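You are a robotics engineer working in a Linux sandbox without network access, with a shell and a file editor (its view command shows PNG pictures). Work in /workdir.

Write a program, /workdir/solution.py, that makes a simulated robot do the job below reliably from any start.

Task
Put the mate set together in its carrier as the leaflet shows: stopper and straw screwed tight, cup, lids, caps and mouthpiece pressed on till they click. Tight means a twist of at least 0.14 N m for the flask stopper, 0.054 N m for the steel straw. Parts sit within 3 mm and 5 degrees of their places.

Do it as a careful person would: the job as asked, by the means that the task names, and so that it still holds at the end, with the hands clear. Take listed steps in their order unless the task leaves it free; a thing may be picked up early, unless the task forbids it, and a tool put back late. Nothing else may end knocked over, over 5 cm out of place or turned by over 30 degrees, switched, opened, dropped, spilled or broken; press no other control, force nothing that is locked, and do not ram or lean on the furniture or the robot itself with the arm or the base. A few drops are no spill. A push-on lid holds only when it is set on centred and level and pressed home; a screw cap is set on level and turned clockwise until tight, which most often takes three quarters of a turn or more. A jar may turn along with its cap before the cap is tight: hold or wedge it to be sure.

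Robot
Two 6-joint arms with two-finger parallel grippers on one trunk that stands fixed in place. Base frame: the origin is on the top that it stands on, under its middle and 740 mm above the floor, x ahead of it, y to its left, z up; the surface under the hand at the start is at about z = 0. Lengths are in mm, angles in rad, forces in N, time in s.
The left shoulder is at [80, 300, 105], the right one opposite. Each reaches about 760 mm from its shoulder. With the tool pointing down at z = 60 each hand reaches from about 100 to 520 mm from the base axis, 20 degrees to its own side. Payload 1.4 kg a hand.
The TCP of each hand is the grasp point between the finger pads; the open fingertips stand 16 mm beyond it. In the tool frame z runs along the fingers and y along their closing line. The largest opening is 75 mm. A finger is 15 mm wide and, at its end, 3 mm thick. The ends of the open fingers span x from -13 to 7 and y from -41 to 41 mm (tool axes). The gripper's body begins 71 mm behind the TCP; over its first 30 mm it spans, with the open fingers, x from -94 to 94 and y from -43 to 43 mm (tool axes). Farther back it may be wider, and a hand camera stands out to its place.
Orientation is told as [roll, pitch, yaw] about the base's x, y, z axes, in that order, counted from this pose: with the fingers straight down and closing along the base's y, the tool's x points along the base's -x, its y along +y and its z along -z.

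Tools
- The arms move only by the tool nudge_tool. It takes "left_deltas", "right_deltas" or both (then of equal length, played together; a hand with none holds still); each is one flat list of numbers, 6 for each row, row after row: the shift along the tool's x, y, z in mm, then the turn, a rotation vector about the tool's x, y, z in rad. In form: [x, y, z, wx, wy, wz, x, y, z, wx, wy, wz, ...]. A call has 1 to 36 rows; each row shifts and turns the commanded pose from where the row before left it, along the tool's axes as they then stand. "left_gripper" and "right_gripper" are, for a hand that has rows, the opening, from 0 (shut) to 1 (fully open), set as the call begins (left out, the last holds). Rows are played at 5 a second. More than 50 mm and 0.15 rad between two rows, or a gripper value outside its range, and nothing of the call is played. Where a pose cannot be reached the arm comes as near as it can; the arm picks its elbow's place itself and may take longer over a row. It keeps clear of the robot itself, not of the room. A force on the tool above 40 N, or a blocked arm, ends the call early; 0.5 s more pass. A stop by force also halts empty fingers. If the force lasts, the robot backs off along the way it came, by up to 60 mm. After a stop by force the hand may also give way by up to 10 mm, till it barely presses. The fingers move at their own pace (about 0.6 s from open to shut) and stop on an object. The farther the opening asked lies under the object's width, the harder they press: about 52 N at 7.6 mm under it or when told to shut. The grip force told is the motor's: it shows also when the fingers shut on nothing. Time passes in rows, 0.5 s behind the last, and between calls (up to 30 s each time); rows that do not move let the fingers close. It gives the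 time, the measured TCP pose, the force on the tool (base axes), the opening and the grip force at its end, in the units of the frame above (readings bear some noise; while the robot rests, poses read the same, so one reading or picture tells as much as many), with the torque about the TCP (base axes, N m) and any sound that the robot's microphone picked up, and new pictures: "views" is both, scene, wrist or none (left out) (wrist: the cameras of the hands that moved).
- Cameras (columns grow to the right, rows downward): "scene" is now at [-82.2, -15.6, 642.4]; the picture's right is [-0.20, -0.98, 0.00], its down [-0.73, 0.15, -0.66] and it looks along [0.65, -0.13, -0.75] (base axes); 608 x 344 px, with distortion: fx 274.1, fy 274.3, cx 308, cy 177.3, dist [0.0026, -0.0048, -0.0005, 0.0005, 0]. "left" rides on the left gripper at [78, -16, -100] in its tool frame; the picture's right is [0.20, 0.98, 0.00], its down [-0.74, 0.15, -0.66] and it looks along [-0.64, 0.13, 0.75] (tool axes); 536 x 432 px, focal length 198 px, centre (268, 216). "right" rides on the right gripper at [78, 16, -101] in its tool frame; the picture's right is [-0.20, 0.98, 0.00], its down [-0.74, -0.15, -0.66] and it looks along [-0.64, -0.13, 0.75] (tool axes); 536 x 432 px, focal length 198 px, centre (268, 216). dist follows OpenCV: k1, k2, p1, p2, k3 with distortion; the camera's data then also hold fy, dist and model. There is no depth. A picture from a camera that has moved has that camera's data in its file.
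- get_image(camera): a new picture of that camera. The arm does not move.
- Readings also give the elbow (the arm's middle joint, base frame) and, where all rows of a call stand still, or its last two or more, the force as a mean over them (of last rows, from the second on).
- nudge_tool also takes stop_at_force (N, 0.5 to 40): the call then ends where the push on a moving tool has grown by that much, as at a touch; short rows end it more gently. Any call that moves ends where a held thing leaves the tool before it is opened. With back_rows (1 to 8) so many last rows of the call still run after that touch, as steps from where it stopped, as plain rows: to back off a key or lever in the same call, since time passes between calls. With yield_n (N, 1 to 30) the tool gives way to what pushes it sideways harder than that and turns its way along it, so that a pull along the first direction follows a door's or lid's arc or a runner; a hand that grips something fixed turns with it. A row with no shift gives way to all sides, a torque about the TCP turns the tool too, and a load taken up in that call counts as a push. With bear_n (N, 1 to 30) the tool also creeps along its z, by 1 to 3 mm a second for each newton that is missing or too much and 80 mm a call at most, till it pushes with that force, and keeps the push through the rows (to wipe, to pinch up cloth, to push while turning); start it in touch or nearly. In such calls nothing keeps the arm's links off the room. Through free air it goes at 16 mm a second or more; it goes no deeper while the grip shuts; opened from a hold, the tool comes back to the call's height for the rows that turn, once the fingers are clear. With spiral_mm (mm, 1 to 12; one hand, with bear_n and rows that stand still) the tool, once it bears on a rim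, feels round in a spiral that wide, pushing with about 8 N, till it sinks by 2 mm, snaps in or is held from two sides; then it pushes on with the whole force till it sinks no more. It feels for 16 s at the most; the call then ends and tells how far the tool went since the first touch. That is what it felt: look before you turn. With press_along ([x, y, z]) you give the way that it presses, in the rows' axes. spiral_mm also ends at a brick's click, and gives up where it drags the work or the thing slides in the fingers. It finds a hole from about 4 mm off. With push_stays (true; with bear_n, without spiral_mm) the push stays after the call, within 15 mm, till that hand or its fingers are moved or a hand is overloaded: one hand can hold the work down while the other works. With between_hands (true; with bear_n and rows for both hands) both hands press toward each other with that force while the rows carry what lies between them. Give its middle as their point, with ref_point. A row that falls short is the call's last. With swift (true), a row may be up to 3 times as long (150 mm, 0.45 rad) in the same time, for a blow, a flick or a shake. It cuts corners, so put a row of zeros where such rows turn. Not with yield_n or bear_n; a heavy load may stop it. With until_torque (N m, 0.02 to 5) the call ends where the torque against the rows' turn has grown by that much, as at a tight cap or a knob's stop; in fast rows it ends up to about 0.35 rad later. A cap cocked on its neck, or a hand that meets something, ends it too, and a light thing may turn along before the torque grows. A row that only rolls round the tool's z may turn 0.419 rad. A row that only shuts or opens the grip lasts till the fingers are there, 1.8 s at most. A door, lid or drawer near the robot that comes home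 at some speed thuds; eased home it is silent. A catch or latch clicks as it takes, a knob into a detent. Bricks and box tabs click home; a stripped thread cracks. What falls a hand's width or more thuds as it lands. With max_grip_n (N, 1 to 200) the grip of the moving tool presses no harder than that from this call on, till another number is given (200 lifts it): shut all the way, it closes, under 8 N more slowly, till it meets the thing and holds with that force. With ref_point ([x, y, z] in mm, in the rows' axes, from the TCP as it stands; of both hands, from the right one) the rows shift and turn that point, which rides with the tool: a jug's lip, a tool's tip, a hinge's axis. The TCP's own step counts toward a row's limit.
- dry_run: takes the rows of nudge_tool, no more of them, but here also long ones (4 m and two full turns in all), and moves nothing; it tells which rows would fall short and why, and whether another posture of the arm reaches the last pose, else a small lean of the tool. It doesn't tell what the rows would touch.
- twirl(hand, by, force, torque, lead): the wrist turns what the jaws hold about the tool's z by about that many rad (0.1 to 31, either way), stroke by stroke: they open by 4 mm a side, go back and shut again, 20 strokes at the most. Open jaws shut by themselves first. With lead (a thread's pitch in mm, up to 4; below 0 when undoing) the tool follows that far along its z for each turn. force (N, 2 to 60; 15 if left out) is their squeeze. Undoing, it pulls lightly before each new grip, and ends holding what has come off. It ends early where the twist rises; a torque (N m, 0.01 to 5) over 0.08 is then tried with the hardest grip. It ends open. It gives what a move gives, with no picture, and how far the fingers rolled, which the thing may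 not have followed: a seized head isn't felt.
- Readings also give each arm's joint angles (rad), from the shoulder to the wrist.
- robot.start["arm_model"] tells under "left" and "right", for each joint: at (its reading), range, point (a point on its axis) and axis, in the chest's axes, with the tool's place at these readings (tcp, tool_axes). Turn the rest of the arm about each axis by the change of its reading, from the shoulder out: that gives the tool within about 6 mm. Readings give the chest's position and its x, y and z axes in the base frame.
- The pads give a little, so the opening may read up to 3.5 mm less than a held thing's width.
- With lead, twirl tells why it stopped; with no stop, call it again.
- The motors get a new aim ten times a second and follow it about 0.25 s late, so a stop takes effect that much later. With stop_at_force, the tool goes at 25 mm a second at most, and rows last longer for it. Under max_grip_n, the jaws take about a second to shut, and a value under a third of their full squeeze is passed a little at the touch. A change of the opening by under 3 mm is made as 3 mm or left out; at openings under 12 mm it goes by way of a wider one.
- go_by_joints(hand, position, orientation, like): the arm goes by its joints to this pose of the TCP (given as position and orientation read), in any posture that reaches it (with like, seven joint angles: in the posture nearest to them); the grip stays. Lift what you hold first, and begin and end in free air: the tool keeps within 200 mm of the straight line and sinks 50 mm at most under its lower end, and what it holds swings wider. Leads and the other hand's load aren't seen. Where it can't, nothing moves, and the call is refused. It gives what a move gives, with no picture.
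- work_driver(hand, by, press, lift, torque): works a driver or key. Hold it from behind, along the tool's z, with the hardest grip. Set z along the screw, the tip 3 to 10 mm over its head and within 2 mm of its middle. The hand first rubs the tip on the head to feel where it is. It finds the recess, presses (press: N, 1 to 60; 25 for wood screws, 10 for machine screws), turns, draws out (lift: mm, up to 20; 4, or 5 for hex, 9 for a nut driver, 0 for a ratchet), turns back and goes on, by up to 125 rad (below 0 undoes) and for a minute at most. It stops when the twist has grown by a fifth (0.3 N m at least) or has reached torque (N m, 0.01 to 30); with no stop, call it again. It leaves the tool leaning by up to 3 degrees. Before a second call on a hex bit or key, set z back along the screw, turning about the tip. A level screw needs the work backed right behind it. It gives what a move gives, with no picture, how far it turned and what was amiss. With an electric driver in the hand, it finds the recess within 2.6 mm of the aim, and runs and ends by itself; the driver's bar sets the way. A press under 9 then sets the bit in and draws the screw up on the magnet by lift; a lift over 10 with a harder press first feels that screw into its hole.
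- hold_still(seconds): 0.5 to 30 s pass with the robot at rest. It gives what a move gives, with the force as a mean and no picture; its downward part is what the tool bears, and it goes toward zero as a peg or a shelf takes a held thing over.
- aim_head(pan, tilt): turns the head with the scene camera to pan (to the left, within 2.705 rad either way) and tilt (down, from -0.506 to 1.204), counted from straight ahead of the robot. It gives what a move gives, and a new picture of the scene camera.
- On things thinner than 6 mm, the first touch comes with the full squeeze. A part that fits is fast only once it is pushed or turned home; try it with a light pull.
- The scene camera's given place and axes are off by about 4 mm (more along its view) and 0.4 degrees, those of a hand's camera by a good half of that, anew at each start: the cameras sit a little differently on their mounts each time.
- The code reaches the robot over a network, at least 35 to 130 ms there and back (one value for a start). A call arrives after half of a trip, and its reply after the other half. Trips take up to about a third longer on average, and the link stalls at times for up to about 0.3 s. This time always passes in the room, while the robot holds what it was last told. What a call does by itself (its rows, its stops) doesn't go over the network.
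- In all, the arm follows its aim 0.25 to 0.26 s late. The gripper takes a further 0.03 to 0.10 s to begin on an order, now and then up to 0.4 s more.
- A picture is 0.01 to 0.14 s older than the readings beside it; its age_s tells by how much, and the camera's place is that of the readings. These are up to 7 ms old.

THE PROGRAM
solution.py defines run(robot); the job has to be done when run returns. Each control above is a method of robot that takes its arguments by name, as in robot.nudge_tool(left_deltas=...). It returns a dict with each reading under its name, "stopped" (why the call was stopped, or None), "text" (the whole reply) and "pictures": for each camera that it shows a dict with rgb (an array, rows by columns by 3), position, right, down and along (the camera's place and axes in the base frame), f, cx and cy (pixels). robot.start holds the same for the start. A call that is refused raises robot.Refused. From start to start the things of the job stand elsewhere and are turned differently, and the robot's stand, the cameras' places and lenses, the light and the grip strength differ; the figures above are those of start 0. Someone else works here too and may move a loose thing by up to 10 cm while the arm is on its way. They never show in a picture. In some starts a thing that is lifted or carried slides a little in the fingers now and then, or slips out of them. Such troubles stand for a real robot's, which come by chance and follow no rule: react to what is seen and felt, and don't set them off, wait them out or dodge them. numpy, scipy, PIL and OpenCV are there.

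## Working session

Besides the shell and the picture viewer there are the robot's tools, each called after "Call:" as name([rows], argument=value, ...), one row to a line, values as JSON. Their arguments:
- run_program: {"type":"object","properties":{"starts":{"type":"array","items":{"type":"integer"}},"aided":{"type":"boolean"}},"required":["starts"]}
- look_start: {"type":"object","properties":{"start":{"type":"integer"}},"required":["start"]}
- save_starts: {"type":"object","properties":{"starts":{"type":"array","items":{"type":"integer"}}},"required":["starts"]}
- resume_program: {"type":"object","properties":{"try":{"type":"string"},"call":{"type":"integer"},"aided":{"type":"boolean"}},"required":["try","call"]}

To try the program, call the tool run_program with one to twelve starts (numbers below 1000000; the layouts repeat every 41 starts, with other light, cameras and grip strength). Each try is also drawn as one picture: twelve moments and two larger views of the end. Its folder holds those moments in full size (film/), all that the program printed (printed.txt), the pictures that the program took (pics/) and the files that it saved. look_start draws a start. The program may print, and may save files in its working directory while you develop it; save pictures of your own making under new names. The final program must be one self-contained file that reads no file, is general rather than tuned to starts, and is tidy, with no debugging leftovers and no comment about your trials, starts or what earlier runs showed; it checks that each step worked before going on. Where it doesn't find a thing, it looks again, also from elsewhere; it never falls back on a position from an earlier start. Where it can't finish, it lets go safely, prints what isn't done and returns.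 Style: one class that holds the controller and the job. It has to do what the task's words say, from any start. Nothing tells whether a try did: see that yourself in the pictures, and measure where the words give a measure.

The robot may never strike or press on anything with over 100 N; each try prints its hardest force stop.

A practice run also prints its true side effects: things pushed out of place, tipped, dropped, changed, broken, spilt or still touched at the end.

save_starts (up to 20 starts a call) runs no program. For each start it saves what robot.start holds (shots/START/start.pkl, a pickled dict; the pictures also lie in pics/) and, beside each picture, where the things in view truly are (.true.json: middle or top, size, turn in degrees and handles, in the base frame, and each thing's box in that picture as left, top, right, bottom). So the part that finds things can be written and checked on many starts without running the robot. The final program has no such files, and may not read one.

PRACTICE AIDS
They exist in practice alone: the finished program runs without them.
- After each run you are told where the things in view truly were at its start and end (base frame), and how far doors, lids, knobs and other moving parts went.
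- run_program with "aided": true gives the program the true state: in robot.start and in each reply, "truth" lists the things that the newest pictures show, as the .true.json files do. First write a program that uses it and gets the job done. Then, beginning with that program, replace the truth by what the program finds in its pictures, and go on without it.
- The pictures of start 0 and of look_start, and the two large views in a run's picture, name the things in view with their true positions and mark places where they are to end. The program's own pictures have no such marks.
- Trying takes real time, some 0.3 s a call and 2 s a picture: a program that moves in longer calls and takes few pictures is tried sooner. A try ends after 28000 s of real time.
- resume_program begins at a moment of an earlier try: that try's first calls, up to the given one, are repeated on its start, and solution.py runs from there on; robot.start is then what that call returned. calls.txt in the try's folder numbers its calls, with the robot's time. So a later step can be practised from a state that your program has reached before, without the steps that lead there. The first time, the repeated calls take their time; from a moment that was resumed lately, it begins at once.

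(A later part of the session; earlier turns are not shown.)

```bash
cd /workdir; cat src/10_geometry.py src/20_shapes.py src/22_parts.py
```

```text
"""Puts the mate set together in its carrier, in the order of the leaflet.

One Kalman filter holds the errors of both arms, of the three cameras and the places of all things.  It is fed by
fitting the known shapes of the things to the edges in the pictures.  Hand poses are (x, y, z, yaw, tilt) in the
corrected base frame; lengths are in mm and angles in rad.
"""
import re
from types import SimpleNamespace

import cv2
import numpy as np
from scipy.spatial import ConvexHull
from scipy.spatial.transform import Rotation

DEG = np.pi / 180
UP = np.array([0.0, 0.0, 1.0])
CIRCLE = np.array([[np.cos(angle), np.sin(angle), 0] for angle in np.arange(12) * np.pi / 6])


# ---------------------------------------------------------------------------------------------------------- geometry

def unit(v):
    return v / (np.linalg.norm(v, axis=-1, keepdims=True) + 1e-12)


def spin(axis, angle):
    """Rotation matrices about the x (0), y (1) or z (2) axis."""
    i, j = (axis + 1) % 3, (axis + 2) % 3
    m = np.zeros(np.shape(angle) + (3, 3))
    m[..., axis, axis] = 1
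    m[..., i, i] = m[..., j, j] = np.cos(angle)
    m[..., j, i] = np.sin(angle)
    m[..., i, j] = -m[..., j, i]
    return m


def frame(position=(0, 0, 0), axes=None):
    """4 x 4 frames from positions and rotation matrices."""
    position = np.asarray(position, float)
    t = np.zeros(position.shape[:-1] + (4, 4))
    t[..., :3, :3] = np.eye(3) if axes is None else axes
    t[..., :3, 3] = position
    t[..., 3, 3] = 1
    return t


def standing(x, y, yaw=0.0):
    return frame([x, y, 0], spin(2, yaw))


def displaced(step):
    """The frames of shifts followed by rotation vectors."""
    return frame(step[..., :3], Rotation.from_rotvec(step[..., 3:]).as_matrix())


def rotation_vector(axes):
    return Rotation.from_matrix(axes).as_rotvec()


def to_world(t, points):
    return np.asarray(points, float) @ t[:3, :3].T + t[:3, 3]


def to_local(t, points):
    return (np.asarray(points, float) - t[:3, 3]) @ t[:3, :3]


def heading(t):
    return np.arctan2(t[1, 0], t[0, 0])


def bearing_of(place):
    return float(np.arctan2(place[1], place[0]))


def wrapped(angle, period=2 * np.pi):
    return (angle + period / 2) % period - period / 2


def squared_up(axes):
    u, _, v = np.linalg.svd(axes)
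    return u @ v


def corners(low, high):
    return np.array([[x, y, z] for x in (low[0], high[0]) for y in (low[1], high[1]) for z in (low[2], high[2])], float)


# --------------------------------------------------------------------------------------------------------- the robot

HANDS = {"left": 1, "right": -1}
OTHER = {"left": "right", "right": "left"}
FINGERS_DOWN = np.diag([-1.0, 1.0, -1.0])
UPPER_ARM, FOREARM, CRANK = 264.0, np.hypot(245, 60), np.arctan2(60, 245)
WRIST_LINK, TOOL_OFFSET = 74.0, np.array([44.0, 0.0, 166.3])
JOINT_LOW = np.array([-2.0, -1.536, 0.35, -1.536, -1.536, -2.059])
JOINT_HIGH = np.array([2.0, 2.059, 3.054, 1.536, 1.536, 2.059])
STIFFNESS = np.array([80, 80, 80, 10, 10, 10]) * 1000.0
BACKLASH = np.array([0.008, 0.02, 0.02, 0.018, 0.012, 0.01])
WIDEST = 75.0
MOUNTS = {hand: frame([78, -16 * side, -100.5], squared_up(np.array(
    [[0.202 * side, 0.979, 0], [-0.739, 0.152 * side, -0.657], [-0.643, 0.133 * side, 0.754]]).T))
    for hand, side in HANDS.items()}


def arm_base(hand):
    return np.array([60.0, 299.9 * HANDS[hand], 105.0])


def tool_frame(pose):
    """Tool frames of poses (x, y, z, yaw, tilt); the tilt swings the fingers from straight down toward the yaw."""
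    pose = np.asarray(pose, float)
    return frame(pose[..., :3], spin(2, pose[..., 3]) @ spin(1, -pose[..., 4]) @ FINGERS_DOWN)


def pose_of(t):
    yaw = np.arctan2(-t[0, 1], t[1, 1])
    along = t[0, 2] * np.cos(yaw) + t[1, 2] * np.sin(yaw)
    return np.r_[t[:3, 3], yaw, np.arctan2(along, -t[2, 2])]


def link_frames(hand, q):
    """Frames of the upper arm, the forearm, the wrist and the tool at the joint angles q."""
    swing = spin(2, q[..., 0])
    pitch = np.cumsum(q[..., 1:4], axis=-1)
    upper, fore, wrist = (swing @ spin(1, pitch[..., k]) for k in range(3))
    shoulder = arm_base(hand) + 20 * swing[..., 0]
    elbow = shoulder + UPPER_ARM * upper[..., 2]
    knuckle = elbow + fore @ [-60, 0, 245] + WRIST_LINK * wrist[..., 2]
    tool = wrist @ spin(0, q[..., 4]) @ spin(2, q[..., 5])
    return frame(shoulder, upper), frame(elbow, fore), frame(knuckle, wrist), frame(knuckle + tool @ TOOL_OFFSET, tool)


def joint_angles(hand, t):
    """Joint angles for tool frames; beyond the arm's reach the elbow comes out stretched past its limit."""
    knuckle = t[..., :3, 3] - t[..., :3, :3] @ TOOL_OFFSET - arm_base(hand)
    swing = np.arctan2(knuckle[..., 1], knuckle[..., 0])
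    m = spin(2, -swing) @ t[..., :3, :3]
    pitch = np.arctan2(m[..., 0, 2], m[..., 2, 2]) % (2 * np.pi)
    out = np.hypot(knuckle[..., 0], knuckle[..., 1]) - 20 - WRIST_LINK * np.sin(pitch)
    up = knuckle[..., 2] - WRIST_LINK * np.cos(pitch)
    bend = np.arccos(np.clip((out ** 2 + up ** 2 - UPPER_ARM ** 2 - FOREARM ** 2) / (2 * UPPER_ARM * FOREARM), -1, 1))
    lift = np.arctan2(out, up) - np.arctan2(FOREARM * np.sin(bend), UPPER_ARM + FOREARM * np.cos(bend))
    return np.stack([swing, lift, bend + CRANK, pitch - lift - bend - CRANK, -np.arcsin(np.clip(m[..., 1, 2], -1, 1)),
                     np.arctan2(m[..., 1, 0], m[..., 1, 1])], -1)


def deflections(hand, q):
    """How far the command must lie from the joint angles q for each newton that the TCP pushes down."""
    heights = link_frames(hand, q[..., None, :] + 1e-4 * np.eye(7, 6))[3][..., 2, 3]
    return (heights[..., 6:] - heights[..., :6]) / 1e-4 / STIFFNESS


def gravity_loads(q):
    """The share of a typical load that each joint bears at the joint angles q."""
    pitch = np.cumsum(q[..., 1:4], axis=-1)
    wrist, elbow = np.sin(pitch[..., 2]), np.sin(pitch[..., 1] - CRANK)
    none = np.zeros_like(wrist)
    return np.stack([none, 1.6 * np.sin(pitch[..., 0]) + elbow + 0.2 * wrist - 1.5, elbow + 0.2 * wrist - 1,
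                     wrist - 0.4, np.tanh(8 * np.sin(q[..., 4])), none], -1)


def chain_of_balls(start, end, radius, count):
    return np.c_[np.linspace(start, end, count), np.full(count, radius)]


ARM_BALLS = (
    chain_of_balls([0, 0, 70], [0, 0, UPPER_ARM], 42, 6),
    np.r_[chain_of_balls([-25, 0, -5], [-60, 0, 0], 44, 2), chain_of_balls([-60, 0, 45], [-60, 0, 245], 36, 7)],
    np.r_[chain_of_balls([-70, 0, 0], [0, 0, 0], 37, 3), chain_of_balls([-25, 0, -40], [0, 0, -40], 34, 2)])
FINGER_BALLS = np.array([
    [6, 1.5, 12, 2.5], [0, 1.5, 14, 2.5], [-8, 1.5, 9, 2.5], [6, 2, 3, 3], [-4, 2, 2, 3], [-16, 2, -1, 3],
    [5, 3, -6, 3.5], [-8, 2.5, -8, 3.5], [-21, 2.5, -10, 3.5], [4, 4, -15, 4.5], [-11, 4, -17, 4.5], [-27, 4, -19, 4.5],
    [3, 6, -25, 6.5], [-13, 6, -27, 6.5], [-32, 6, -29, 6.5], [1, 9, -37, 9], [-18, 9, -39, 9], [-38, 9, -41, 9],
    [-1, 12, -54, 12.5], [-20, 12, -56, 12.5], [-38, 12, -58, 12.5], [-56, 12, -62, 12.5], [2, 17, -69, 9],
    [-70, 17, -70, 10], [-85, 17, -74, 10]], float)
PALM_BALLS = np.array([[x, y, -78, 14] for x in (-4, -23, -43, -63, -82) for y in (-38, -19, 0, 19, 38)]
                      + [[-44, 0, -108, 33], [-44, 0, -138, 33]], float)
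FINGER_BLOCKS = (
    np.array([[9, 0, 13], [0, 0, 17], [-9, 0, 11], [-20, 0, -2], [9, 2, 13], [0, 3, 17], [9, 7.5, -13], [9, 0, -13],
              [-27, 4, -13], [-27, 0, -13]], float),
    np.array([[9, 7.5, -13], [9, 0, -13], [-27, 4, -13], [-27, 0, -13], [10, 24, -54], [10, 3, -56], [10, 24, -72],
              [10, 3, -72], [-68, 0, -72], [-68, 24, -72], [-46, 0, -37]], float))


def hand_blocks(hand, opening):
    """Convex blocks that make up the gripper, in the tool frame."""
    half = opening / 2
    fingers = [(block + [0, half, 0]) * [1, side, 1] for block in FINGER_BLOCKS for side in (1, -1)]
    palm = [corners([-88, -52, -88], [-10, 44, -65]), corners([-40, -24 - half, -77], [8, 36 - half, -64]),
            corners([-92, half - 36, -77], [-40, 24 + half, -64]), corners([-75, -36, -166], [-12, 32, -86])]
    return fingers + [block * [1, -HANDS[hand], 1] for block in palm]


def hand_balls(hand, opening):
    """Balls (x, y, z, radius) that cover the gripper and its camera, in the tool frame."""
    finger = FINGER_BALLS + [0, opening / 2, 0, 0]
    lens = MOUNTS[hand][:3, 3] - 10 * MOUNTS[hand][:3, 2]
    return np.r_[finger, finger * [1, -1, 1, 1], PALM_BALLS, chain_of_balls([-10, 0, -132], lens, 9, 6), [np.r_[lens, 22]]]


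def prism(x, y, top, radius=0.0, length=0.0, width=0.0, yaw=0.0, foot=-1000.0):
    """An upright obstacle whose plan is a rectangle of these half sides, grown by the radius."""
    return [x, y, np.cos(yaw), np.sin(yaw), length, width, radius, foot, top]


def prism_gaps(centres, radii, girths, prisms, enough):
    """Gaps, up to enough, between balls and the nearest prism; a girth sweeps a ball round a level circle."""
    points = centres.reshape(-1, 3)
    radii, girths = (np.broadcast_to(v, centres.shape[:-1]).ravel() for v in (radii, girths))
    gaps = np.full(len(points), enough, float)
    prisms = np.reshape(prisms, (-1, 9))
    reach = radii + girths + enough
    low, high = points.T - reach, points.T + reach
    span = np.hypot(prisms[:, 4], prisms[:, 5]) + prisms[:, 6]
    first, last = np.c_[prisms[:, :2] - span[:, None], prisms[:, 7]], np.c_[prisms[:, :2] + span[:, None], prisms[:, 8]]
    for k in np.flatnonzero((first < high.max(1)).all(1) & (last > low.min(1)).all(1)):
        near = np.flatnonzero((low[2] < last[k, 2]) & (low[1] < last[k, 1]) & (high[1] > first[k, 1])
                              & (low[0] < last[k, 0]) & (high[0] > first[k, 0]))
        if len(near):
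            x, y, cos, sin, length, width, rounding, foot, top = prisms[k]
            dx, dy, z = (points[near] - [x, y, 0]).T
            along, across = np.abs(dx * cos + dy * sin) - length, np.abs(dy * cos - dx * sin) - width
            level = np.hypot(np.maximum(along, 0), np.maximum(across, 0)) + np.minimum(np.maximum(along, across), 0)
            level, height = level - rounding - girths[near], np.maximum(z - top, foot - z)
            gap = np.hypot(np.maximum(level, 0), np.maximum(height, 0)) + np.minimum(np.maximum(level, height), 0)
            gaps[near] = np.minimum(gaps[near], gap - radii[near])
    return gaps.reshape(centres.shape[:-1])


BODY_BALLS = np.concatenate([chain_of_balls([0, 0, 10], [0, 0, 60], 56, 2), chain_of_balls([0, 0, 90], [-160, 0, 480], 28, 14)]
                            + [chain_of_balls([60, 300 * side, 20], [70, 300 * side, 125], 50, 4) for side in HANDS.values()])
PLAY = np.array([0.15, 0.15, 0.2, 0.2, 0.2, 0.15]) * DEG
FIXTURES = [prism(0, 0, 90, 56), prism(-5, 0, 700, 38)] + [
    obstacle for side in HANDS.values() for obstacle in (prism(60, 300 * side, 160, 58), prism(60, 300 * side, 20, 0, 38, 102))]

# -------------------------------------------------------------------------------------------------------- the things

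STUFFS = ("any", "steel", "mirror", "white", "black", "red", "green", "yellow", "blue", "olive", "brass", "teak", "pine", "edge", "speck")


def edge_samples(points, tangents, normals, inward, stuffs, marked):
    """Rows of point, tangent, normal and way into each of the two faces, their stuffs, and whether the crease shows."""
    columns = [points, tangents, normals[0], inward[0], normals[1], inward[1], [STUFFS.index(s) for s in stuffs], [marked]]
    return np.concatenate([np.broadcast_to(c, (len(points), np.shape(c)[-1])) for c in columns], 1)


def ring_samples(before, at, after, stuffs, centre=(0, 0, 0)):
    """Samples of the circle at a corner (radius, height) of an outline that has the material on its left."""
    angle = np.linspace(0, 2 * np.pi, int(14 + 0.9 * at[0]), endpoint=False) + at[1]
    out = np.c_[np.cos(angle), np.sin(angle), 0 * angle]
    first, second = unit(np.subtract(at, before)), unit(np.subtract(after, at))
    return edge_samples(centre + at[0] * out + at[1] * UP, np.cross(UP, out),
                        [way[1] * out - way[0] * UP for way in (first, second)],
                        [way[0] * out + way[1] * UP for way in (-first, second)],
                        stuffs, first @ second < 0.3 or stuffs[0] != stuffs[1])


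def block_samples(points, stuff, pitch):
    """Samples of the edges of the convex hull of the points."""
    hull = ConvexHull(points)
    samples = []
    for face, (triangle, neighbours) in enumerate(zip(hull.simplices, hull.neighbors)):
        for k, other in enumerate(neighbours):
            normals = hull.equations[[face, other], :3]
            if other > face and normals[0] @ normals[1] < 0.98:
                a, b = points[np.delete(triangle, k)]
                count = int(np.linalg.norm(b - a) / pitch) + 1
                inward = unit(normals * (normals[0] @ normals[1]) - normals[::-1])
                samples.append(edge_samples(a + (b - a) * (np.arange(count)[:, None] + 0.5) / count, unit(b - a), normals,
                                            inward, (stuff, stuff), normals[0] @ normals[1] < 0.3))
    return np.concatenate(samples)


def border_samples(path, normal, stuffs, pitch):
    """Samples of a path on a face with this normal that has the first stuff on its left, the second on its right."""
    samples = []
    for a, b in zip(np.array(path[:-1], float), np.array(path[1:], float)):
        count, left = int(np.linalg.norm(b - a) / pitch), unit(np.cross(normal, b - a))
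        points = a + (b - a) * (np.arange(count)[:, None] + 1) / (count + 1)
        samples.append(edge_samples(points, unit(b - a), [normal, normal], [left, -left], stuffs, True))
    return np.concatenate(samples)


def patch_samples(t, length, width, stuffs, pitch):
    """Samples of a rectangle of these half sides in the plane of the frame t, with the first stuff inside."""
    path = to_world(t, [[x * length, y * width, 0] for x, y in ((1, 1), (-1, 1), (-1, -1), (1, -1), (1, 1))])
    return border_samples(path, t[:3, 2], stuffs, pitch)


def planes_of(points):
    return np.unique(ConvexHull(points).equations.round(6), axis=0)


def shape(outline=(), blocks=(), stuff="any", marks=(), pitch=9.0, prisms=None, probe=None):
    """A thing made of a turned part, outlined by rows (radius, height, stuff from there on), and of convex blocks."""
    profile = np.array([row[:2] for row in outline], float).reshape(-1, 2)
    samples = list(marks) + [ring_samples(a[:2], b[:2], c[:2], (a[2], b[2]))
                             for a, b, c in zip(outline, outline[1:], outline[2:]) if b[2] != "any" or c[0] > 0]
    solids = [planes_of(block) for block in blocks]
    for block in blocks:
        rows = block_samples(block, stuff, pitch)
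        for planes in solids:
            for face in (6, 12):
                probes = rows[:, :3] + 0.3 * rows[:, face:face + 3] + rows[:, face + 3:face + 6]
                rows = rows[(probes @ planes[:, :3].T + planes[:, 3]).max(1) > 0]
        samples.append(rows)
    edges = np.concatenate(samples)
    radius, height = np.hypot(edges[:, 0], edges[:, 1]).max(), edges[:, 2].max()
    return SimpleNamespace(profile=profile, stuffs=[row[2] for row in outline[:-1]], blocks=blocks, solids=solids, edges=edges,
                           radius=radius, height=height, probe=probe, prisms=prisms or [prism(0, 0, height, radius)])


def plate(planes, outline):
    """The corners of an upright plate at these x, with an outline of rows (half width, height)."""
    return np.array([[x, side * y, z] for x in planes for side in (1, -1) for y, z in outline], float)


def tin(colour, radius, height, label, bore):
    return shape([(0, 0, "steel"), (radius, 0, "steel"), (radius, 5.5, colour), (radius, label[0], "white"),
                  (radius, label[1], colour), (radius, height - 6, "steel"), (radius, height - 1.2, "steel"),
                  (radius - 1, height - 0.2, "steel"), (bore + 0.7, height - 0.2, "steel"), (bore, height - 1.2, "mirror"),
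                  (bore, height - 20, "any"), (0, height - 20)], probe=(colour, (0, 0, 22), (0.7 * radius,) * 2, radius))


def lid(colour, radius, shoulder, spout):
    return shape([(0, 0, colour), (radius - 3.5, 0, colour), (radius - 3.5, 6, colour), (radius, 6, colour), (radius, 16.1, colour),
                  (shoulder, 28.1, colour), (spout, 28.1, colour), (spout, 39.2, colour), (spout - 1, 40.2, colour),
                  (spout - 2.1, 40.2, "any"), (spout - 2.1, 25, "any"), (0, 25)], probe=(colour, (0, 0, 16), (radius,) * 2, 0))


def cap(colour, radius):
    return shape([(0, 0, colour), (radius, 0, colour), (radius, 15.3, colour), (radius - 1.5, 16.8, colour), (0, 16.8)],
                 probe=(colour, (0, 0, 9), (radius,) * 2, 0))


def open_fingers(side):
    """The outline of the open fingers as their own camera sees it."""
    lines = [([[-4.3, -36.6, 12.9], [-28.3, -37.5, -14.1], [-43.3, -38.1, -33.1]], -1),
             ([[7.7, -39.8, 9.9], [7.7, -43.9, -13.1], [8.7, -57.2, -48.1]], 1),
             ([[-4.3, 36.7, 12.9], [-28.3, 37.7, -14.1], [-43.3, 38.7, -33.1]], 1),
             ([[7.7, 40.1, 9.9], [7.7, 44.2, -13.1], [8.7, 57.8, -48.1]], -1)]
    marks = []
    for line, way in lines:
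        line, inward = np.multiply(line, [1, -side, 1]), [0, -side * way, 0]
        marks += [edge_samples(np.linspace(a, b, 12)[1:-1], unit(b - a), [[1, 0, 0], [-1, 0, 0]], [inward] * 2, ["steel"] * 2, False)
                  for a, b in zip(line, line[1:])]
    return shape(marks=marks)


DECK, SLOT = 36.1, 146.5
POCKETS = {"flask": (-124.8, 30.1), "yerba tin": (-46.4, 28.0), "sugar tin": (24.1, 23.1), "mate cup": (92.6, 25.7)}
YAWS = {"carrier": (0, np.pi), "holder": (0, np.pi), "leaflet": (-2.1, -1.0)}
SHEET = frame([0, -94.5, 1], spin(0, 63.2 * DEG))
SHAPES = {
    "carrier": shape(
        blocks=[corners([-171, -47.8, 0], [171, 47.8, DECK])]
        + [plate((171 * end, 182 * end), [(47.8, 0), (47.8, 59), (36, 73)]) for end in (1, -1)],
        marks=[ring_samples((r + 1, DECK), (r, DECK), (r, 0), ("teak", "any"), (x, 0, 0)) for x, r in POCKETS.values()]
        + [patch_samples(frame([SLOT, 0, DECK]), 5.4, 12.4, ("any", "teak"), 3.5)],
        stuff="teak", pitch=11, probe=("teak", (0, 0, 25), (190, 55), 0),
        prisms=[prism(0, 0, DECK, 0, 182, 48), prism(176.5, 0, 74, 0, 5.5, 48), prism(-176.5, 0, 74, 0, 5.5, 48)]),
    "leaflet": shape(
        blocks=[to_world(SHEET, corners([-210, 0, -2], [210, 295, 0]))], stuff="white", pitch=30, probe=("teak", (101, -73, 44), (95, 24), 0),
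        marks=[patch_samples(SHEET @ frame([101, 48, 0]), 92, 24, ("teak", "white"), 9)],
        prisms=[prism(0, 0.25 * z, z + 30, 0, 210, 97 - 0.25 * z) for z in range(0, 260, 30)]),
    "holder": shape(
        blocks=[corners([-29.8, -74.4, 0], [29.8, 74.4, 29.6])], stuff="pine", probe=("pine", (0, 0, 18), (34, 80), 0),
        marks=[patch_samples(frame([0, 49.8, 29.6]), 5.8, 12.8, ("black", "pine"), 3)], prisms=[prism(0, 0, 30, 0, 30, 75)]),
    "flask": shape(
        [(0, 0, "steel"), (28.8, 0, "steel"), (28.8, 13.9, "red"), (28.8, 149.6, "steel"), (28.8, 155.8, "steel"),
         (22.4, 155.8, "steel"), (22.4, 182.8, "steel"), (20.4, 184.7, "steel"), (17, 184.7, "mirror"), (17, 150, "any"), (0, 150)],
        probe=("red", (0, 0, 70), (28, 28), 29)),
    "yerba tin": tin("green", 27, 99.5, (44, 76), 24),
    "sugar tin": tin("yellow", 22, 77.6, (34.6, 58.5), 19.6),
    "mate cup": shape(
        [(0, 0, "olive"), (23.7, 0, "olive"), (23.8, 24, "olive"), (26.9, 36, "olive"), (28.3, 48, "olive"), (28.2, 60, "olive"),
         (26.2, 75.4, "steel"), (26.5, 85.4, "steel"), (24.5, 87.4, "steel"), (21.3, 87.4, "mirror"), (21.3, 30, "any"), (0, 30)],
        probe=("olive", (0, 0, 40), (26, 26), 27)),
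    "green lid": lid("green", 26.9, 14.6, 9.45),
    "yellow lid": lid("yellow", 22, 12.1, 6.95),
    "stopper": shape(
        [(0, 0, "black"), (15.3, 0, "black"), (15.3, 13, "black"), (18.7, 13, "black"), (18.7, 26.5, "black"), (17.5, 30, "black"),
         (7.9, 30, "red"), (7.9, 30.6, "red"), (0, 30.6)], probe=("red", (0, 0, 30), (8, 8), 0)),
    "green cap": cap("green", 13.35),
    "yellow cap": cap("yellow", 11),
    "steel cup": shape([(0, 0, "black"), (29, 0, "black"), (29, 3.8, "steel"), (29, 48.2, "steel"), (26, 52.6, "mirror"), (0, 52.6)],
                       probe=("edge", (0, 0, 51), (27.5, 27.5), 0)),
    "filter": shape(
        [(0, 38, "steel"), (6.95, 38, "steel"), (6.95, 50.8, "steel"), (6.1, 51.6, "steel"), (4.05, 51.6, "black"), (4.05, 42, "any"), (0, 42)],
        blocks=[np.r_[plate((-3.2, 3.2), [(7.7, 0), (11.3, 4.9), (11.3, 29.5), (6, 38)]),
                      plate((-4.2, 4.2), [(7.2, 1), (10.3, 5.2), (10.3, 29.2), (5.5, 37)])]],
        stuff="steel", pitch=4, probe=("speck", (0, 0, 51), (5, 5), 0)),
    "straw": shape(
        [(0, 0, "steel"), (3.95, 0, "steel"), (3.95, 65.3, "brass"), (7.2, 68.8, "brass"), (7.2, 86.9, "brass"), (3.95, 89.9, "steel"),
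         (3.95, 111.7, "brass"), (5.9, 111.7, "brass"), (5.9, 114.8, "brass"), (3.95, 114.8, "steel"), (3.95, 126.5, "steel"),
         (3, 127.5, "steel"), (0, 127.5)]),
    "mouthpiece": shape([(0, 0, "blue"), (6.75, 0, "blue"), (6.75, 16.1, "blue"), (5, 24, "blue"), (1.8, 24, "any"), (1.8, 18, "any"), (0, 18)],
                        probe=("blue", (0, 0, 12), (7, 7), 0)),
    **{hand: open_fingers(side) for hand, side in HANDS.items()}}
STORED = {"straw": frame([0, 0, 8]), "mouthpiece": frame([0, -50, 30])}
ALIKE = (("carrier",), ("flask",), ("leaflet",), ("holder",), ("mate cup",), ("yerba tin", "green lid", "green cap"),
         ("sugar tin", "yellow lid", "yellow cap"), ("stopper",), ("steel cup",), ("filter",))
LANDMARKS = [name for group in ALIKE[:-2] for name in group]
FOUND, SEEN, GONE = 0.6, 0.3, 0.22
TOURS = ([[330, 200, 250, -0.6, 0.5], [330, 90, 250, -1.3, 0.55], [380, 260, 250, 0.35, 0.62], [290, 480, 250, 0.55, 0.5]],
         [[400, 420, 260, -0.9, 0.7], [230, 130, 250, -1.2, 0.45], [440, 380, 250, 0.2, 0.7], [200, 500, 250, 1.2, 0.45]])


def contours(form, eye):
    """The edge samples of a shape that face an eye, given in the shape's frame, with its turned part's silhouette."""
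    samples = [form.edges]
    out = unit(eye * [1, 1, 0])
    for (r0, z0), (r1, z1), stuff in zip(form.profile, form.profile[1:], form.stuffs):
        cosine = (r0 + (eye[2] - z0) * (r1 - r0) / max(z1 - z0, 1e-6)) / max(np.hypot(*eye[:2]), 1e-6)
        count = int((z1 - z0) / (2.2 + form.height / 40) + 0.5)
        if count > 0 and abs(cosine) < 0.97:
            for side in (1, -1):
                radial = cosine * out + side * np.sqrt(1 - cosine ** 2) * np.cross(UP, out)
                line = (r1 - r0) * radial + (z1 - z0) * UP
                normal = unit((z1 - z0) * radial - (r1 - r0) * UP)
                points = r0 * radial + z0 * UP + line * (np.arange(count)[:, None] + 0.5) / count
                samples.append(edge_samples(points, unit(line), [normal + 0.2 * unit(eye - points), normal - 0.2 * unit(eye - points)],
                                            [-normal, -normal], (stuff, stuff), False))
    samples = np.concatenate(samples)
    sight = unit(eye - samples[:, :3])
    facing = np.c_[np.sum(samples[:, 6:9] * sight, 1), np.sum(samples[:, 12:15] * sight, 1)] > 0.02
    samples[:, 18:20] *= facing
    return samples[(facing[:, 0] != facing[:, 1]) | (facing.all(1) & (samples[:, 20] > 0))]


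def behind_planes(planes, eye, points):
    """Whether the lines from the eye to the points pass through a convex block."""
    start = planes[:, :3] @ eye + planes[:, 3]
    rate = (points - eye) @ planes[:, :3].T + 1e-9
    share = -start / rate
    return np.where(rate < 0, share, 0).max(1).clip(0) < np.where(rate > 0, share, 1).min(1).clip(None, 1)


def behind_shape(form, eye, points):
    """Whether a shape hides the points from the eye; all in the shape's frame."""
    hidden = np.zeros(len(points), bool)
    for planes in form.solids:
        hidden |= behind_planes(planes, eye, points)
    if len(form.profile):
        (r0, z0), (r1, z1) = form.profile[:-1].T, form.profile[1:].T
        rise = np.where(z1 == z0, 1e-3, z1 - z0)
        ray = (points - eye)[:, :, None]
        radius, growth = r0 + (eye[2] - z0) * (r1 - r0) / rise, ray[:, 2] * (r1 - r0) / rise
        a = ray[:, 0] ** 2 + ray[:, 1] ** 2 - growth ** 2 + 1e-9
        b = ray[:, 0] * eye[0] + ray[:, 1] * eye[1] - radius * growth
        root = b ** 2 - a * (eye[0] ** 2 + eye[1] ** 2 - radius ** 2)
        for sign in (1, -1):
            share = (sign * np.sqrt(np.abs(root)) - b) / a
            part = (eye[2] + share * ray[:, 2] - z0) / rise
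            hidden |= ((root > 0) & (share > 0) & (share < 1) & (part >= 0) & (part <= 1)).any(1)
    return hidden


def part(base, height, depth, grip, squeeze, tilt, fit="loose", rest=0.0, twist=0.0, pitch=0.0, x=0.0):
    """A part sits on its base at the height, after entering by the depth; unfastened, it rests higher.

    It is pinched at (height, width), best with the hand at this tilt.  A screwed one is tight at the twist.
    """
    return SimpleNamespace(base=base, seat=frame([x, 0, height]), depth=depth, grip=grip, squeeze=squeeze, tilt=tilt, fit=fit,
                           rest=rest, twist=twist, pitch=pitch)


def pinching(name, t, yaw, tilt):
    """The poses, at these yaws and tilts, that have the fingertips' pinch point on the axis of a part at the frame t."""
    poses = np.stack(np.broadcast_arrays(*to_world(t, [0, 0, PARTS[name].grip[0]]), yaw, tilt), -1)
    poses[..., :3] -= PINCH * tool_frame(poses)[..., :3, 2]
    return poses


def pocketed(x, grip, squeeze, tilt):
    return part("carrier", FLOOR, DECK - FLOOR, grip, squeeze, tilt, x=x)


FLOOR = 14.0
PARTS = {
    "sugar tin": pocketed(POCKETS["sugar tin"][0], (60, 44), 25, 0.3),
    "yerba tin": pocketed(POCKETS["yerba tin"][0], (77, 54), 25, 0.35),
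    "flask": pocketed(POCKETS["flask"][0], (127, 57.6), 60, 0.6),
    "filter": pocketed(SLOT, (45.5, 13.9), 25, 0.3),
    "mate cup": pocketed(POCKETS["mate cup"][0], (57, 56.5), 25, 0.3),
    "straw": part("filter", 44.2, 7.4, (75, 14.4), 35, 0.1, "screw", 3.4, 0.054, 1.1),
    "stopper": part("flask", 171.2, 13.5, (23.5, 37.4), 35, 0.5, "screw", 9.0, 0.14, 3.0),
    "yellow lid": part("sugar tin", 71.4, 6.2, (16.3, 44), 45, 0.2, "push", 1.0),
    "green lid": part("yerba tin", 93.3, 6.2, (16.3, 53.8), 45, 0.2, "push", 1.0),
    "steel cup": part("flask", 155.8, 28.9, (34, 58), 40, 0.5, "push", 1.0),
    "mouthpiece": part("straw", 114.8, 12.7, (11, 13.5), 35, 0.4, "push", 1.0),
    "yellow cap": part("yellow lid", 28.1, 12.1, (10.8, 22), 35, 0.2, "push", 1.0),
    "green cap": part("green lid", 28.1, 12.1, (10.8, 26.7), 35, 0.2, "push", 1.0)}
STEPS = (("sugar tin", "yerba tin", "flask"), ("filter", "mate cup"), ("straw", "stopper"), ("yellow lid", "green lid"),
         ("steel cup",), ("mouthpiece", "yellow cap", "green cap"))
TILTS, SWINGS = np.arange(0, 1.35, 0.1), np.arange(-1.8, 1.81, 0.2)
FIRMEST, PINCH = 36.0, 11.0
```

```bash
cd /workdir; cat src/25_pictures.py src/30_state.py
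```

```text
# ---------------------------------------------------------------------------------------------------------- pictures

GAMMA = 2.2


def ramp(value, start, end):
    return np.clip((value - start) / (end - start), 0, 1)


def stuff_odds(image, field):
    """For each stuff, how well each pixel's colour suits it; the table serves to balance the white."""
    image = image + 6
    light = image.sum(-1)
    pale = image[::3, ::3][light[::3, ::3] > np.median(light)]
    white = np.median(pale / pale.sum(-1, keepdims=True), 0) * np.median(pale.sum(-1)) / [1.05, 1, 0.91]
    hue, depth, value = cv2.split(cv2.cvtColor((image / white).astype(np.float32), cv2.COLOR_RGB2HSV))
    hue = (hue + 30) % 360 - 30

    vivid = ramp(depth + 0.8 * value, 1.02, 1.14)

    def tint(low, high, soft):
        return ramp(hue, low - soft, low) * ramp(hue, high + soft, high)

    around = cv2.medianBlur((100 * value).clip(0, 255).astype(np.uint8), 15) / 100 + 0.01
    odds = {"edge": field[..., 0] + field[..., 2],
            "speck": cv2.dilate(ramp(value / around, 0.9, 0.55), np.ones((3, 3))),
            "white": ramp(depth, 0.45, 0.3) * ramp(value, 0.35, 0.5),
            "black": ramp(value, 0.55, 0.35) * ramp(depth * value, 0.2, 0.12),
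            "red": tint(-5, 16, 4) * ramp(depth, 0.3, 0.5) * ramp(value, 0.2, 0.35),
            "green": tint(70, 130, 16) * ramp(depth, 0.12, 0.28),
            "yellow": tint(30 + 10 * np.minimum(depth, 0.6), 46, 2.5) * vivid * ramp(depth, 0.12, 0.22)
            * ramp(value + ramp(depth, 0.7, 0.9) * ramp(hue, 44, 40) / 4, 0.5, 0.75),
            "blue": tint(188, 210, 10) * ramp(depth, 0.1, 0.25) * ramp(value, 0.3, 0.45),
            "olive": tint(40, 55, 4) * ramp(depth, 0.3, 0.48) * ramp(value, 0.95, 0.75),
            "brass": tint(30, 46, 5) * ramp(depth, 0.35, 0.6),
            "teak": tint(10, 26, 4) * ramp(depth, 0.22, 0.42),
            "pine": tint(28.5, 33, 3) * vivid * ramp(depth, 0.2, 0.35)}
    return np.array([odds.get(stuff, np.ones_like(value)) for stuff in STUFFS], np.float32)


def edge_field(image):
    """The products of the picture's gradients, which saturate at a clear edge."""
    dx, dy = (cv2.Sobel(image, cv2.CV_32F, *order, scale=1 / 8) for order in ((1, 0), (0, 1)))
    field = np.dstack([(dx * dx).sum(-1), (dx * dy).sum(-1), (dy * dy).sum(-1)])
    return field / (field[..., :1] + field[..., 2:] + (3 + 0.012 * image.sum(-1, keepdims=True)) ** 2)


def new_view(camera, picture):
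    """A picture made ready for fitting; its mount is the camera's told place."""
    image = cv2.GaussianBlur(picture["rgb"].astype(np.float32), (0, 0), 0.6)
    light = cv2.GaussianBlur((picture["rgb"].astype(np.float32) / 255) ** GAMMA, (0, 0), 0.6)
    field = edge_field(image)
    told = frame(picture["position"], squared_up(np.array([picture[key] for key in ("right", "down", "along")]).T))
    return SimpleNamespace(
        camera=camera, mount=told, image=image, light=light, odds=stuff_odds(image, field), field=field,
        focal=np.array([picture["f"], picture.get("fy", picture["f"])]), centre=np.array([picture["cx"], picture["cy"]]) - 0.5,
        warp=picture.get("dist"), spread={}, weight=1.0 if camera in HANDS else 0.5, size=np.array(image.shape[1::-1]))


def pixels(view, points):
    """Where points, given in the camera's frame, show in the picture."""
    flat = points[..., :2] / np.maximum(points[..., 2:], 1)
    if view.warp is not None:
        k1, k2, p1, p2 = view.warp[:4]
        squared = np.minimum(np.sum(flat ** 2, -1, keepdims=True), 3)
        flat = flat * (1 + squared * (k1 + k2 * squared) + 2 * flat @ [[p2], [p1]]) + squared * [p2, p1]
    return flat * view.focal + view.centre


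def in_picture(view, points):
    at = pixels(view, points)
    return (points[..., 2] > 25) & (at > 4).all(-1) & (at < view.size - 5).all(-1)


def sampled(image, places):
    flat = places.reshape(-1, places.shape[-2], 2).astype(np.float32)
    values = [cv2.remap(image, flat[k:k + 30000], None, cv2.INTER_LINEAR, borderMode=cv2.BORDER_REPLICATE)
              for k in range(0, len(flat), 30000)]
    return np.concatenate(values).reshape(places.shape[:-1] + image.shape[2:])


def traced(view, samples, t):
    """Edge samples of a thing at the frame t in the camera's frame, as they show in the picture.

    Gives their pixels, normals, pixel shifts per shift and turn of the thing, and the stuffs ahead and behind.
    """
    points = samples[:, :3]
    at = pixels(view, to_world(t, points))
    steps = [np.broadcast_to(axis, points.shape) for axis in np.eye(3)] + [np.cross(axis, points) for axis in np.eye(3)]
    rates = np.stack([(pixels(view, to_world(t, points + 0.001 * step)) - at) / 0.001 for step in steps], -1)
    normal = unit(np.einsum("nij,nj->ni", rates[..., :3], samples[:, 3:6]))[:, ::-1] * [1, -1]
    stuffs = np.zeros((len(points), 2), int)
    for face in (0, 1):
        behind = np.einsum("ni,nij,nj->n", normal, rates[..., :3], samples[:, 9 + 6 * face:12 + 6 * face]) < 0
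        rows = np.arange(len(points)), behind.astype(int)
        stuffs[rows] = np.maximum(stuffs[rows], samples[:, 18 + face])
    return SimpleNamespace(at=at, normal=normal, rates=rates, stuffs=stuffs)


def suiting(odds, trace, places, inset):
    """How well the colours on both sides of edges at these places suit the trace, and how much they set them off."""
    suits, sets_off = np.ones(places.shape[:-1], np.float32), np.zeros(places.shape[:-1], np.float32)
    for side, sign in enumerate((1, -1)):
        for stuff in np.unique(trace.stuffs[:, side]):
            if stuff > STUFFS.index("mirror"):
                rows = trace.stuffs[:, side] == stuff
                inside, outside = (sampled(odds[stuff], places[..., rows, :] + way * inset * trace.normal[rows]) for way in (sign, -sign))
                suits[..., rows] *= 0.15 + 0.85 * inside
                sets_off[..., rows] += (inside - outside) * (trace.stuffs[rows, 1 - side] != stuff)
    return suits, sets_off


def blurred(view, trace, blur):
    """The edge field and the odds of the trace's stuffs, spread so that a rough place still scores."""
    blur = 1.35 ** round(np.log(blur) / np.log(1.35))
    if view.spread.get("blur") != blur:
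        view.spread = {"blur": blur, "field": cv2.GaussianBlur(view.field, (0, 0), blur) * (1 + blur / 4)}
    for stuff in set(trace.stuffs.ravel()) - set(view.spread):
        view.spread[stuff] = cv2.GaussianBlur(view.odds[stuff], (0, 0), 0.6 * blur)
    return view.spread["field"], view.spread


def edge_scores(field, odds, trace, places, inset):
    """How well the picture bears out each edge of a trace at these places."""
    x, y = trace.normal.T
    across = np.c_[x * x - 0.7 * y * y, 3.4 * x * y, y * y - 0.7 * x * x].astype(np.float32)
    suits, sets_off = suiting(odds, trace, places, inset)
    return np.einsum("...ni,ni->...n", sampled(field, places), across) * suits + 0.5 * sets_off


def rough_step(view, trace, spread, rng):
    """The shift and turn, likely under the covariance spread, that best lays a trace on the picture's edges."""
    values, vectors = np.linalg.eigh(spread)
    root = vectors * np.sqrt(np.maximum(values, 0))
    _, reach, axes = np.linalg.svd(np.einsum("ni,nij->nj", trace.normal, trace.rates) @ root, full_matrices=False)
    root, reach = root @ axes.T, reach / np.sqrt(len(trace.at)) + 1e-6
    blur, weight = max(reach[0] / 4, 1.0), 3 * min(len(trace.at), 40) ** 0.7
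    tries = np.r_[np.zeros((1, 6)), 1.3 * rng.normal(size=(int(np.clip(150 * reach[0], 40, 1500)), 6))]
    for _ in range(int(np.log(blur) / np.log(1.35)) + 4):
        places = trace.at + np.einsum("nij,kj->kni", trace.rates, tries @ root.T)
        score = weight * edge_scores(*blurred(view, trace, blur), trace, places, 0.8 + blur).mean(1) - 0.5 * (tries ** 2).sum(1)
        best = tries[np.argsort(-score)[:12]]
        tries = np.r_[best, np.repeat(best, 20, 0) + rng.normal(size=(240, 6)) * np.minimum(0.7 * blur / reach, 0.6)]
        blur = max(blur / 1.35, 0.8)
    return root @ best[0]


def nearest_edges(view, trace, reach):
    """Offsets along the normals to the best edges near a trace, and how far each can be trusted."""
    offsets = np.arange(-reach - 1, reach + 1.1, 0.5)
    places = trace.at + offsets[:, None, None] * trace.normal
    along = trace.normal[:, ::-1] * [1, -1]
    light = sum(sampled(view.light, places + k * along) for k in (-1, 0, 1)) / 3
    colours = 255 * light ** (1 / GAMMA)
    slope = np.linalg.norm(colours[2:] - colours[:-2], axis=-1)
    clear = slope ** 2 / (slope ** 2 + (3 + 0.012 * colours[1:-1].sum(-1)) ** 2)
    slope = np.linalg.norm(light[2:] - light[:-2], axis=-1) * 255
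    suits, sets_off = suiting(view.odds, trace, places[2:-2], 1.5)
    before, peak, after = slope[:-2], slope[1:-1], slope[2:]
    trust = (peak >= before) & (peak > after)
    trust = trust * clear[1:-1] * suits * np.sqrt(peak / (slope.max(0) + 1e-6))
    pick = np.argmax(trust * (1 + sets_off) * np.exp(-0.5 * (offsets[2:-2, None] / reach) ** 2), 0), np.arange(len(trace.at))
    bend = np.minimum(before - 2 * peak + after, -1e-6)[pick]
    return offsets[2:-2][pick[0]] + 0.25 * np.clip((before - after)[pick] / bend, -1, 1), trust[pick]


def behind_balls(centres, radii, eye, points):
    rays, centres = points - eye, centres - eye
    length = np.linalg.norm(rays, axis=1, keepdims=True)
    ahead = (rays / length) @ centres.T
    nearest = np.clip(ahead, 0, length)
    return (np.sum(centres ** 2, 1) - 2 * nearest * ahead + nearest ** 2 < radii ** 2).any(1)

class Setback(Exception):
    """A step did not work out."""


class MateSetJob:
    """The controller and the job."""

    def __init__(self, robot):
        self.robot = robot
        self.rng = np.random.default_rng(0)
        self.mean, self.cov, self.slots = np.zeros(0), np.zeros((0, 0)), {}
        self.things, self.missed, self.sounds, self.views, self.way_back = {}, set(), set(), [], None
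        self.left = list(PARTS)
        self.joints, self.opening, self.aim, self.mounts = {}, {}, {}, {}
        self.lag = {hand: np.zeros(6) for hand in HANDS}
        for hand in HANDS:
            self.add_unknowns((hand, "offset"), np.array([1.3, 1.2, 1.5, 2.0, 1.0, 2.5]) * DEG)
            self.add_unknowns((hand, "sag"), np.array([0, 0.25, 0.5, 0.6, 0.2, 0]) * DEG)
            self.add_unknowns((hand, "play"), PLAY)
            self.add_unknowns((hand, "base"), [7, 7, 7])
            self.add_unknowns((hand, "camera"), [1.7, 1.7, 2.9] + [0.18 * DEG] * 3)
        self.add_unknowns(("scene", "camera"), [4, 4, 7] + [0.45 * DEG] * 3)
        self.take_reading(robot.start)
        for hand in HANDS:
            self.aim[hand] = self.read_frame(hand)

    # ------------------------------------------------------------------------------------------------- the estimate

    def add_unknowns(self, key, spread):
        """Gives the filter unknowns with mean zero and this spread, in place of earlier ones under the same key."""
        if key not in self.slots:
            self.slots[key] = slice(len(self.mean), len(self.mean) + len(spread))
            self.mean, self.cov = np.pad(self.mean, (0, len(spread))), np.pad(self.cov, (0, len(spread)))
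        slot = self.slots[key]
        self.mean[slot] = self.cov[slot, :] = self.cov[:, slot] = 0
        self.loosen(key, spread)

    def loosen(self, key, spread):
        slot = self.slots[key]
        self.cov[slot, slot] += np.diag(np.square(spread))

    def unknowns(self, key, state=None):
        return (self.mean if state is None else state)[..., self.slots[key]]

    def put(self, name, t, spread, parent=None):
        """Records that a thing is at the frame t and moves with the parent, a hand or another thing."""
        self.things[name] = SimpleNamespace(parent=parent, local=np.linalg.inv(self.where(parent)) @ t)
        self.add_unknowns(name, spread)
        self.missed.discard(name)

    def where(self, name, state=None):
        """The true frame of a hand or a thing."""
        if name is None:
            return np.eye(4)
        if name in HANDS:
            q = self.joints[name]
            t = link_frames(name, q + self.joint_errors(name, q, state))[3]
            t[..., :3, 3] += self.unknowns((name, "base"), state)
            return t
        thing = self.things[name]
        return self.where(thing.parent, state) @ thing.local @ displaced(self.unknowns(name, state))

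    def joint_errors(self, hand, q, state=None):
        offset, sag, play = (self.unknowns((hand, key), state) for key in ("offset", "sag", "play"))
        return offset + play + sag * gravity_loads(q)

    def true_joints(self, hand, t):
        return joint_angles(hand, frame(-self.unknowns((hand, "base"))) @ t)

    def read_joints(self, hand, t):
        """The joint angles that read when the tool is truly at the frames t."""
        q = self.true_joints(hand, t)
        return q - self.joint_errors(hand, q - self.joint_errors(hand, q))

    def command_for(self, hand, t, push=0.0):
        """The frames to command so that the tool truly comes to the frames t, and pushes down there."""
        q = self.read_joints(hand, t)
        return link_frames(hand, q + self.lag[hand] + push * deflections(hand, q))[3]

    def family(self, name):
        """A thing and all that moves with it."""
        return [name] + [member for child, thing in self.things.items() if thing.parent == name for member in self.family(child)]

    def held(self, hand):
        return next((name for name, thing in self.things.items() if thing.parent == hand), None)

    def read_frame(self, hand):
        axes = Rotation.from_euler("xyz", self.reading[hand + "_orientation"]).as_matrix() @ FINGERS_DOWN
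        return frame(self.reading[hand + "_position"], axes)

    def take_reading(self, reply):
        """Takes in a reply; the play of a joint is forgotten as the joint moves."""
        self.reading = reply
        self.sounds.update(re.findall("[a-z]+", reply.get("heard") or ""))
        for hand in HANDS:
            q = joint_angles(hand, self.read_frame(hand))
            kept = np.exp(-np.abs(q - self.joints.get(hand, q)).max() / 0.25)
            slot = self.slots[hand, "play"]
            self.mean[slot] *= kept
            self.cov[slot, :] *= kept
            self.cov[:, slot] *= kept
            self.loosen((hand, "play"), PLAY * np.sqrt(1 - kept ** 2))
            self.joints[hand], self.opening[hand] = q, reply[hand + "_opening"]
        return reply
```

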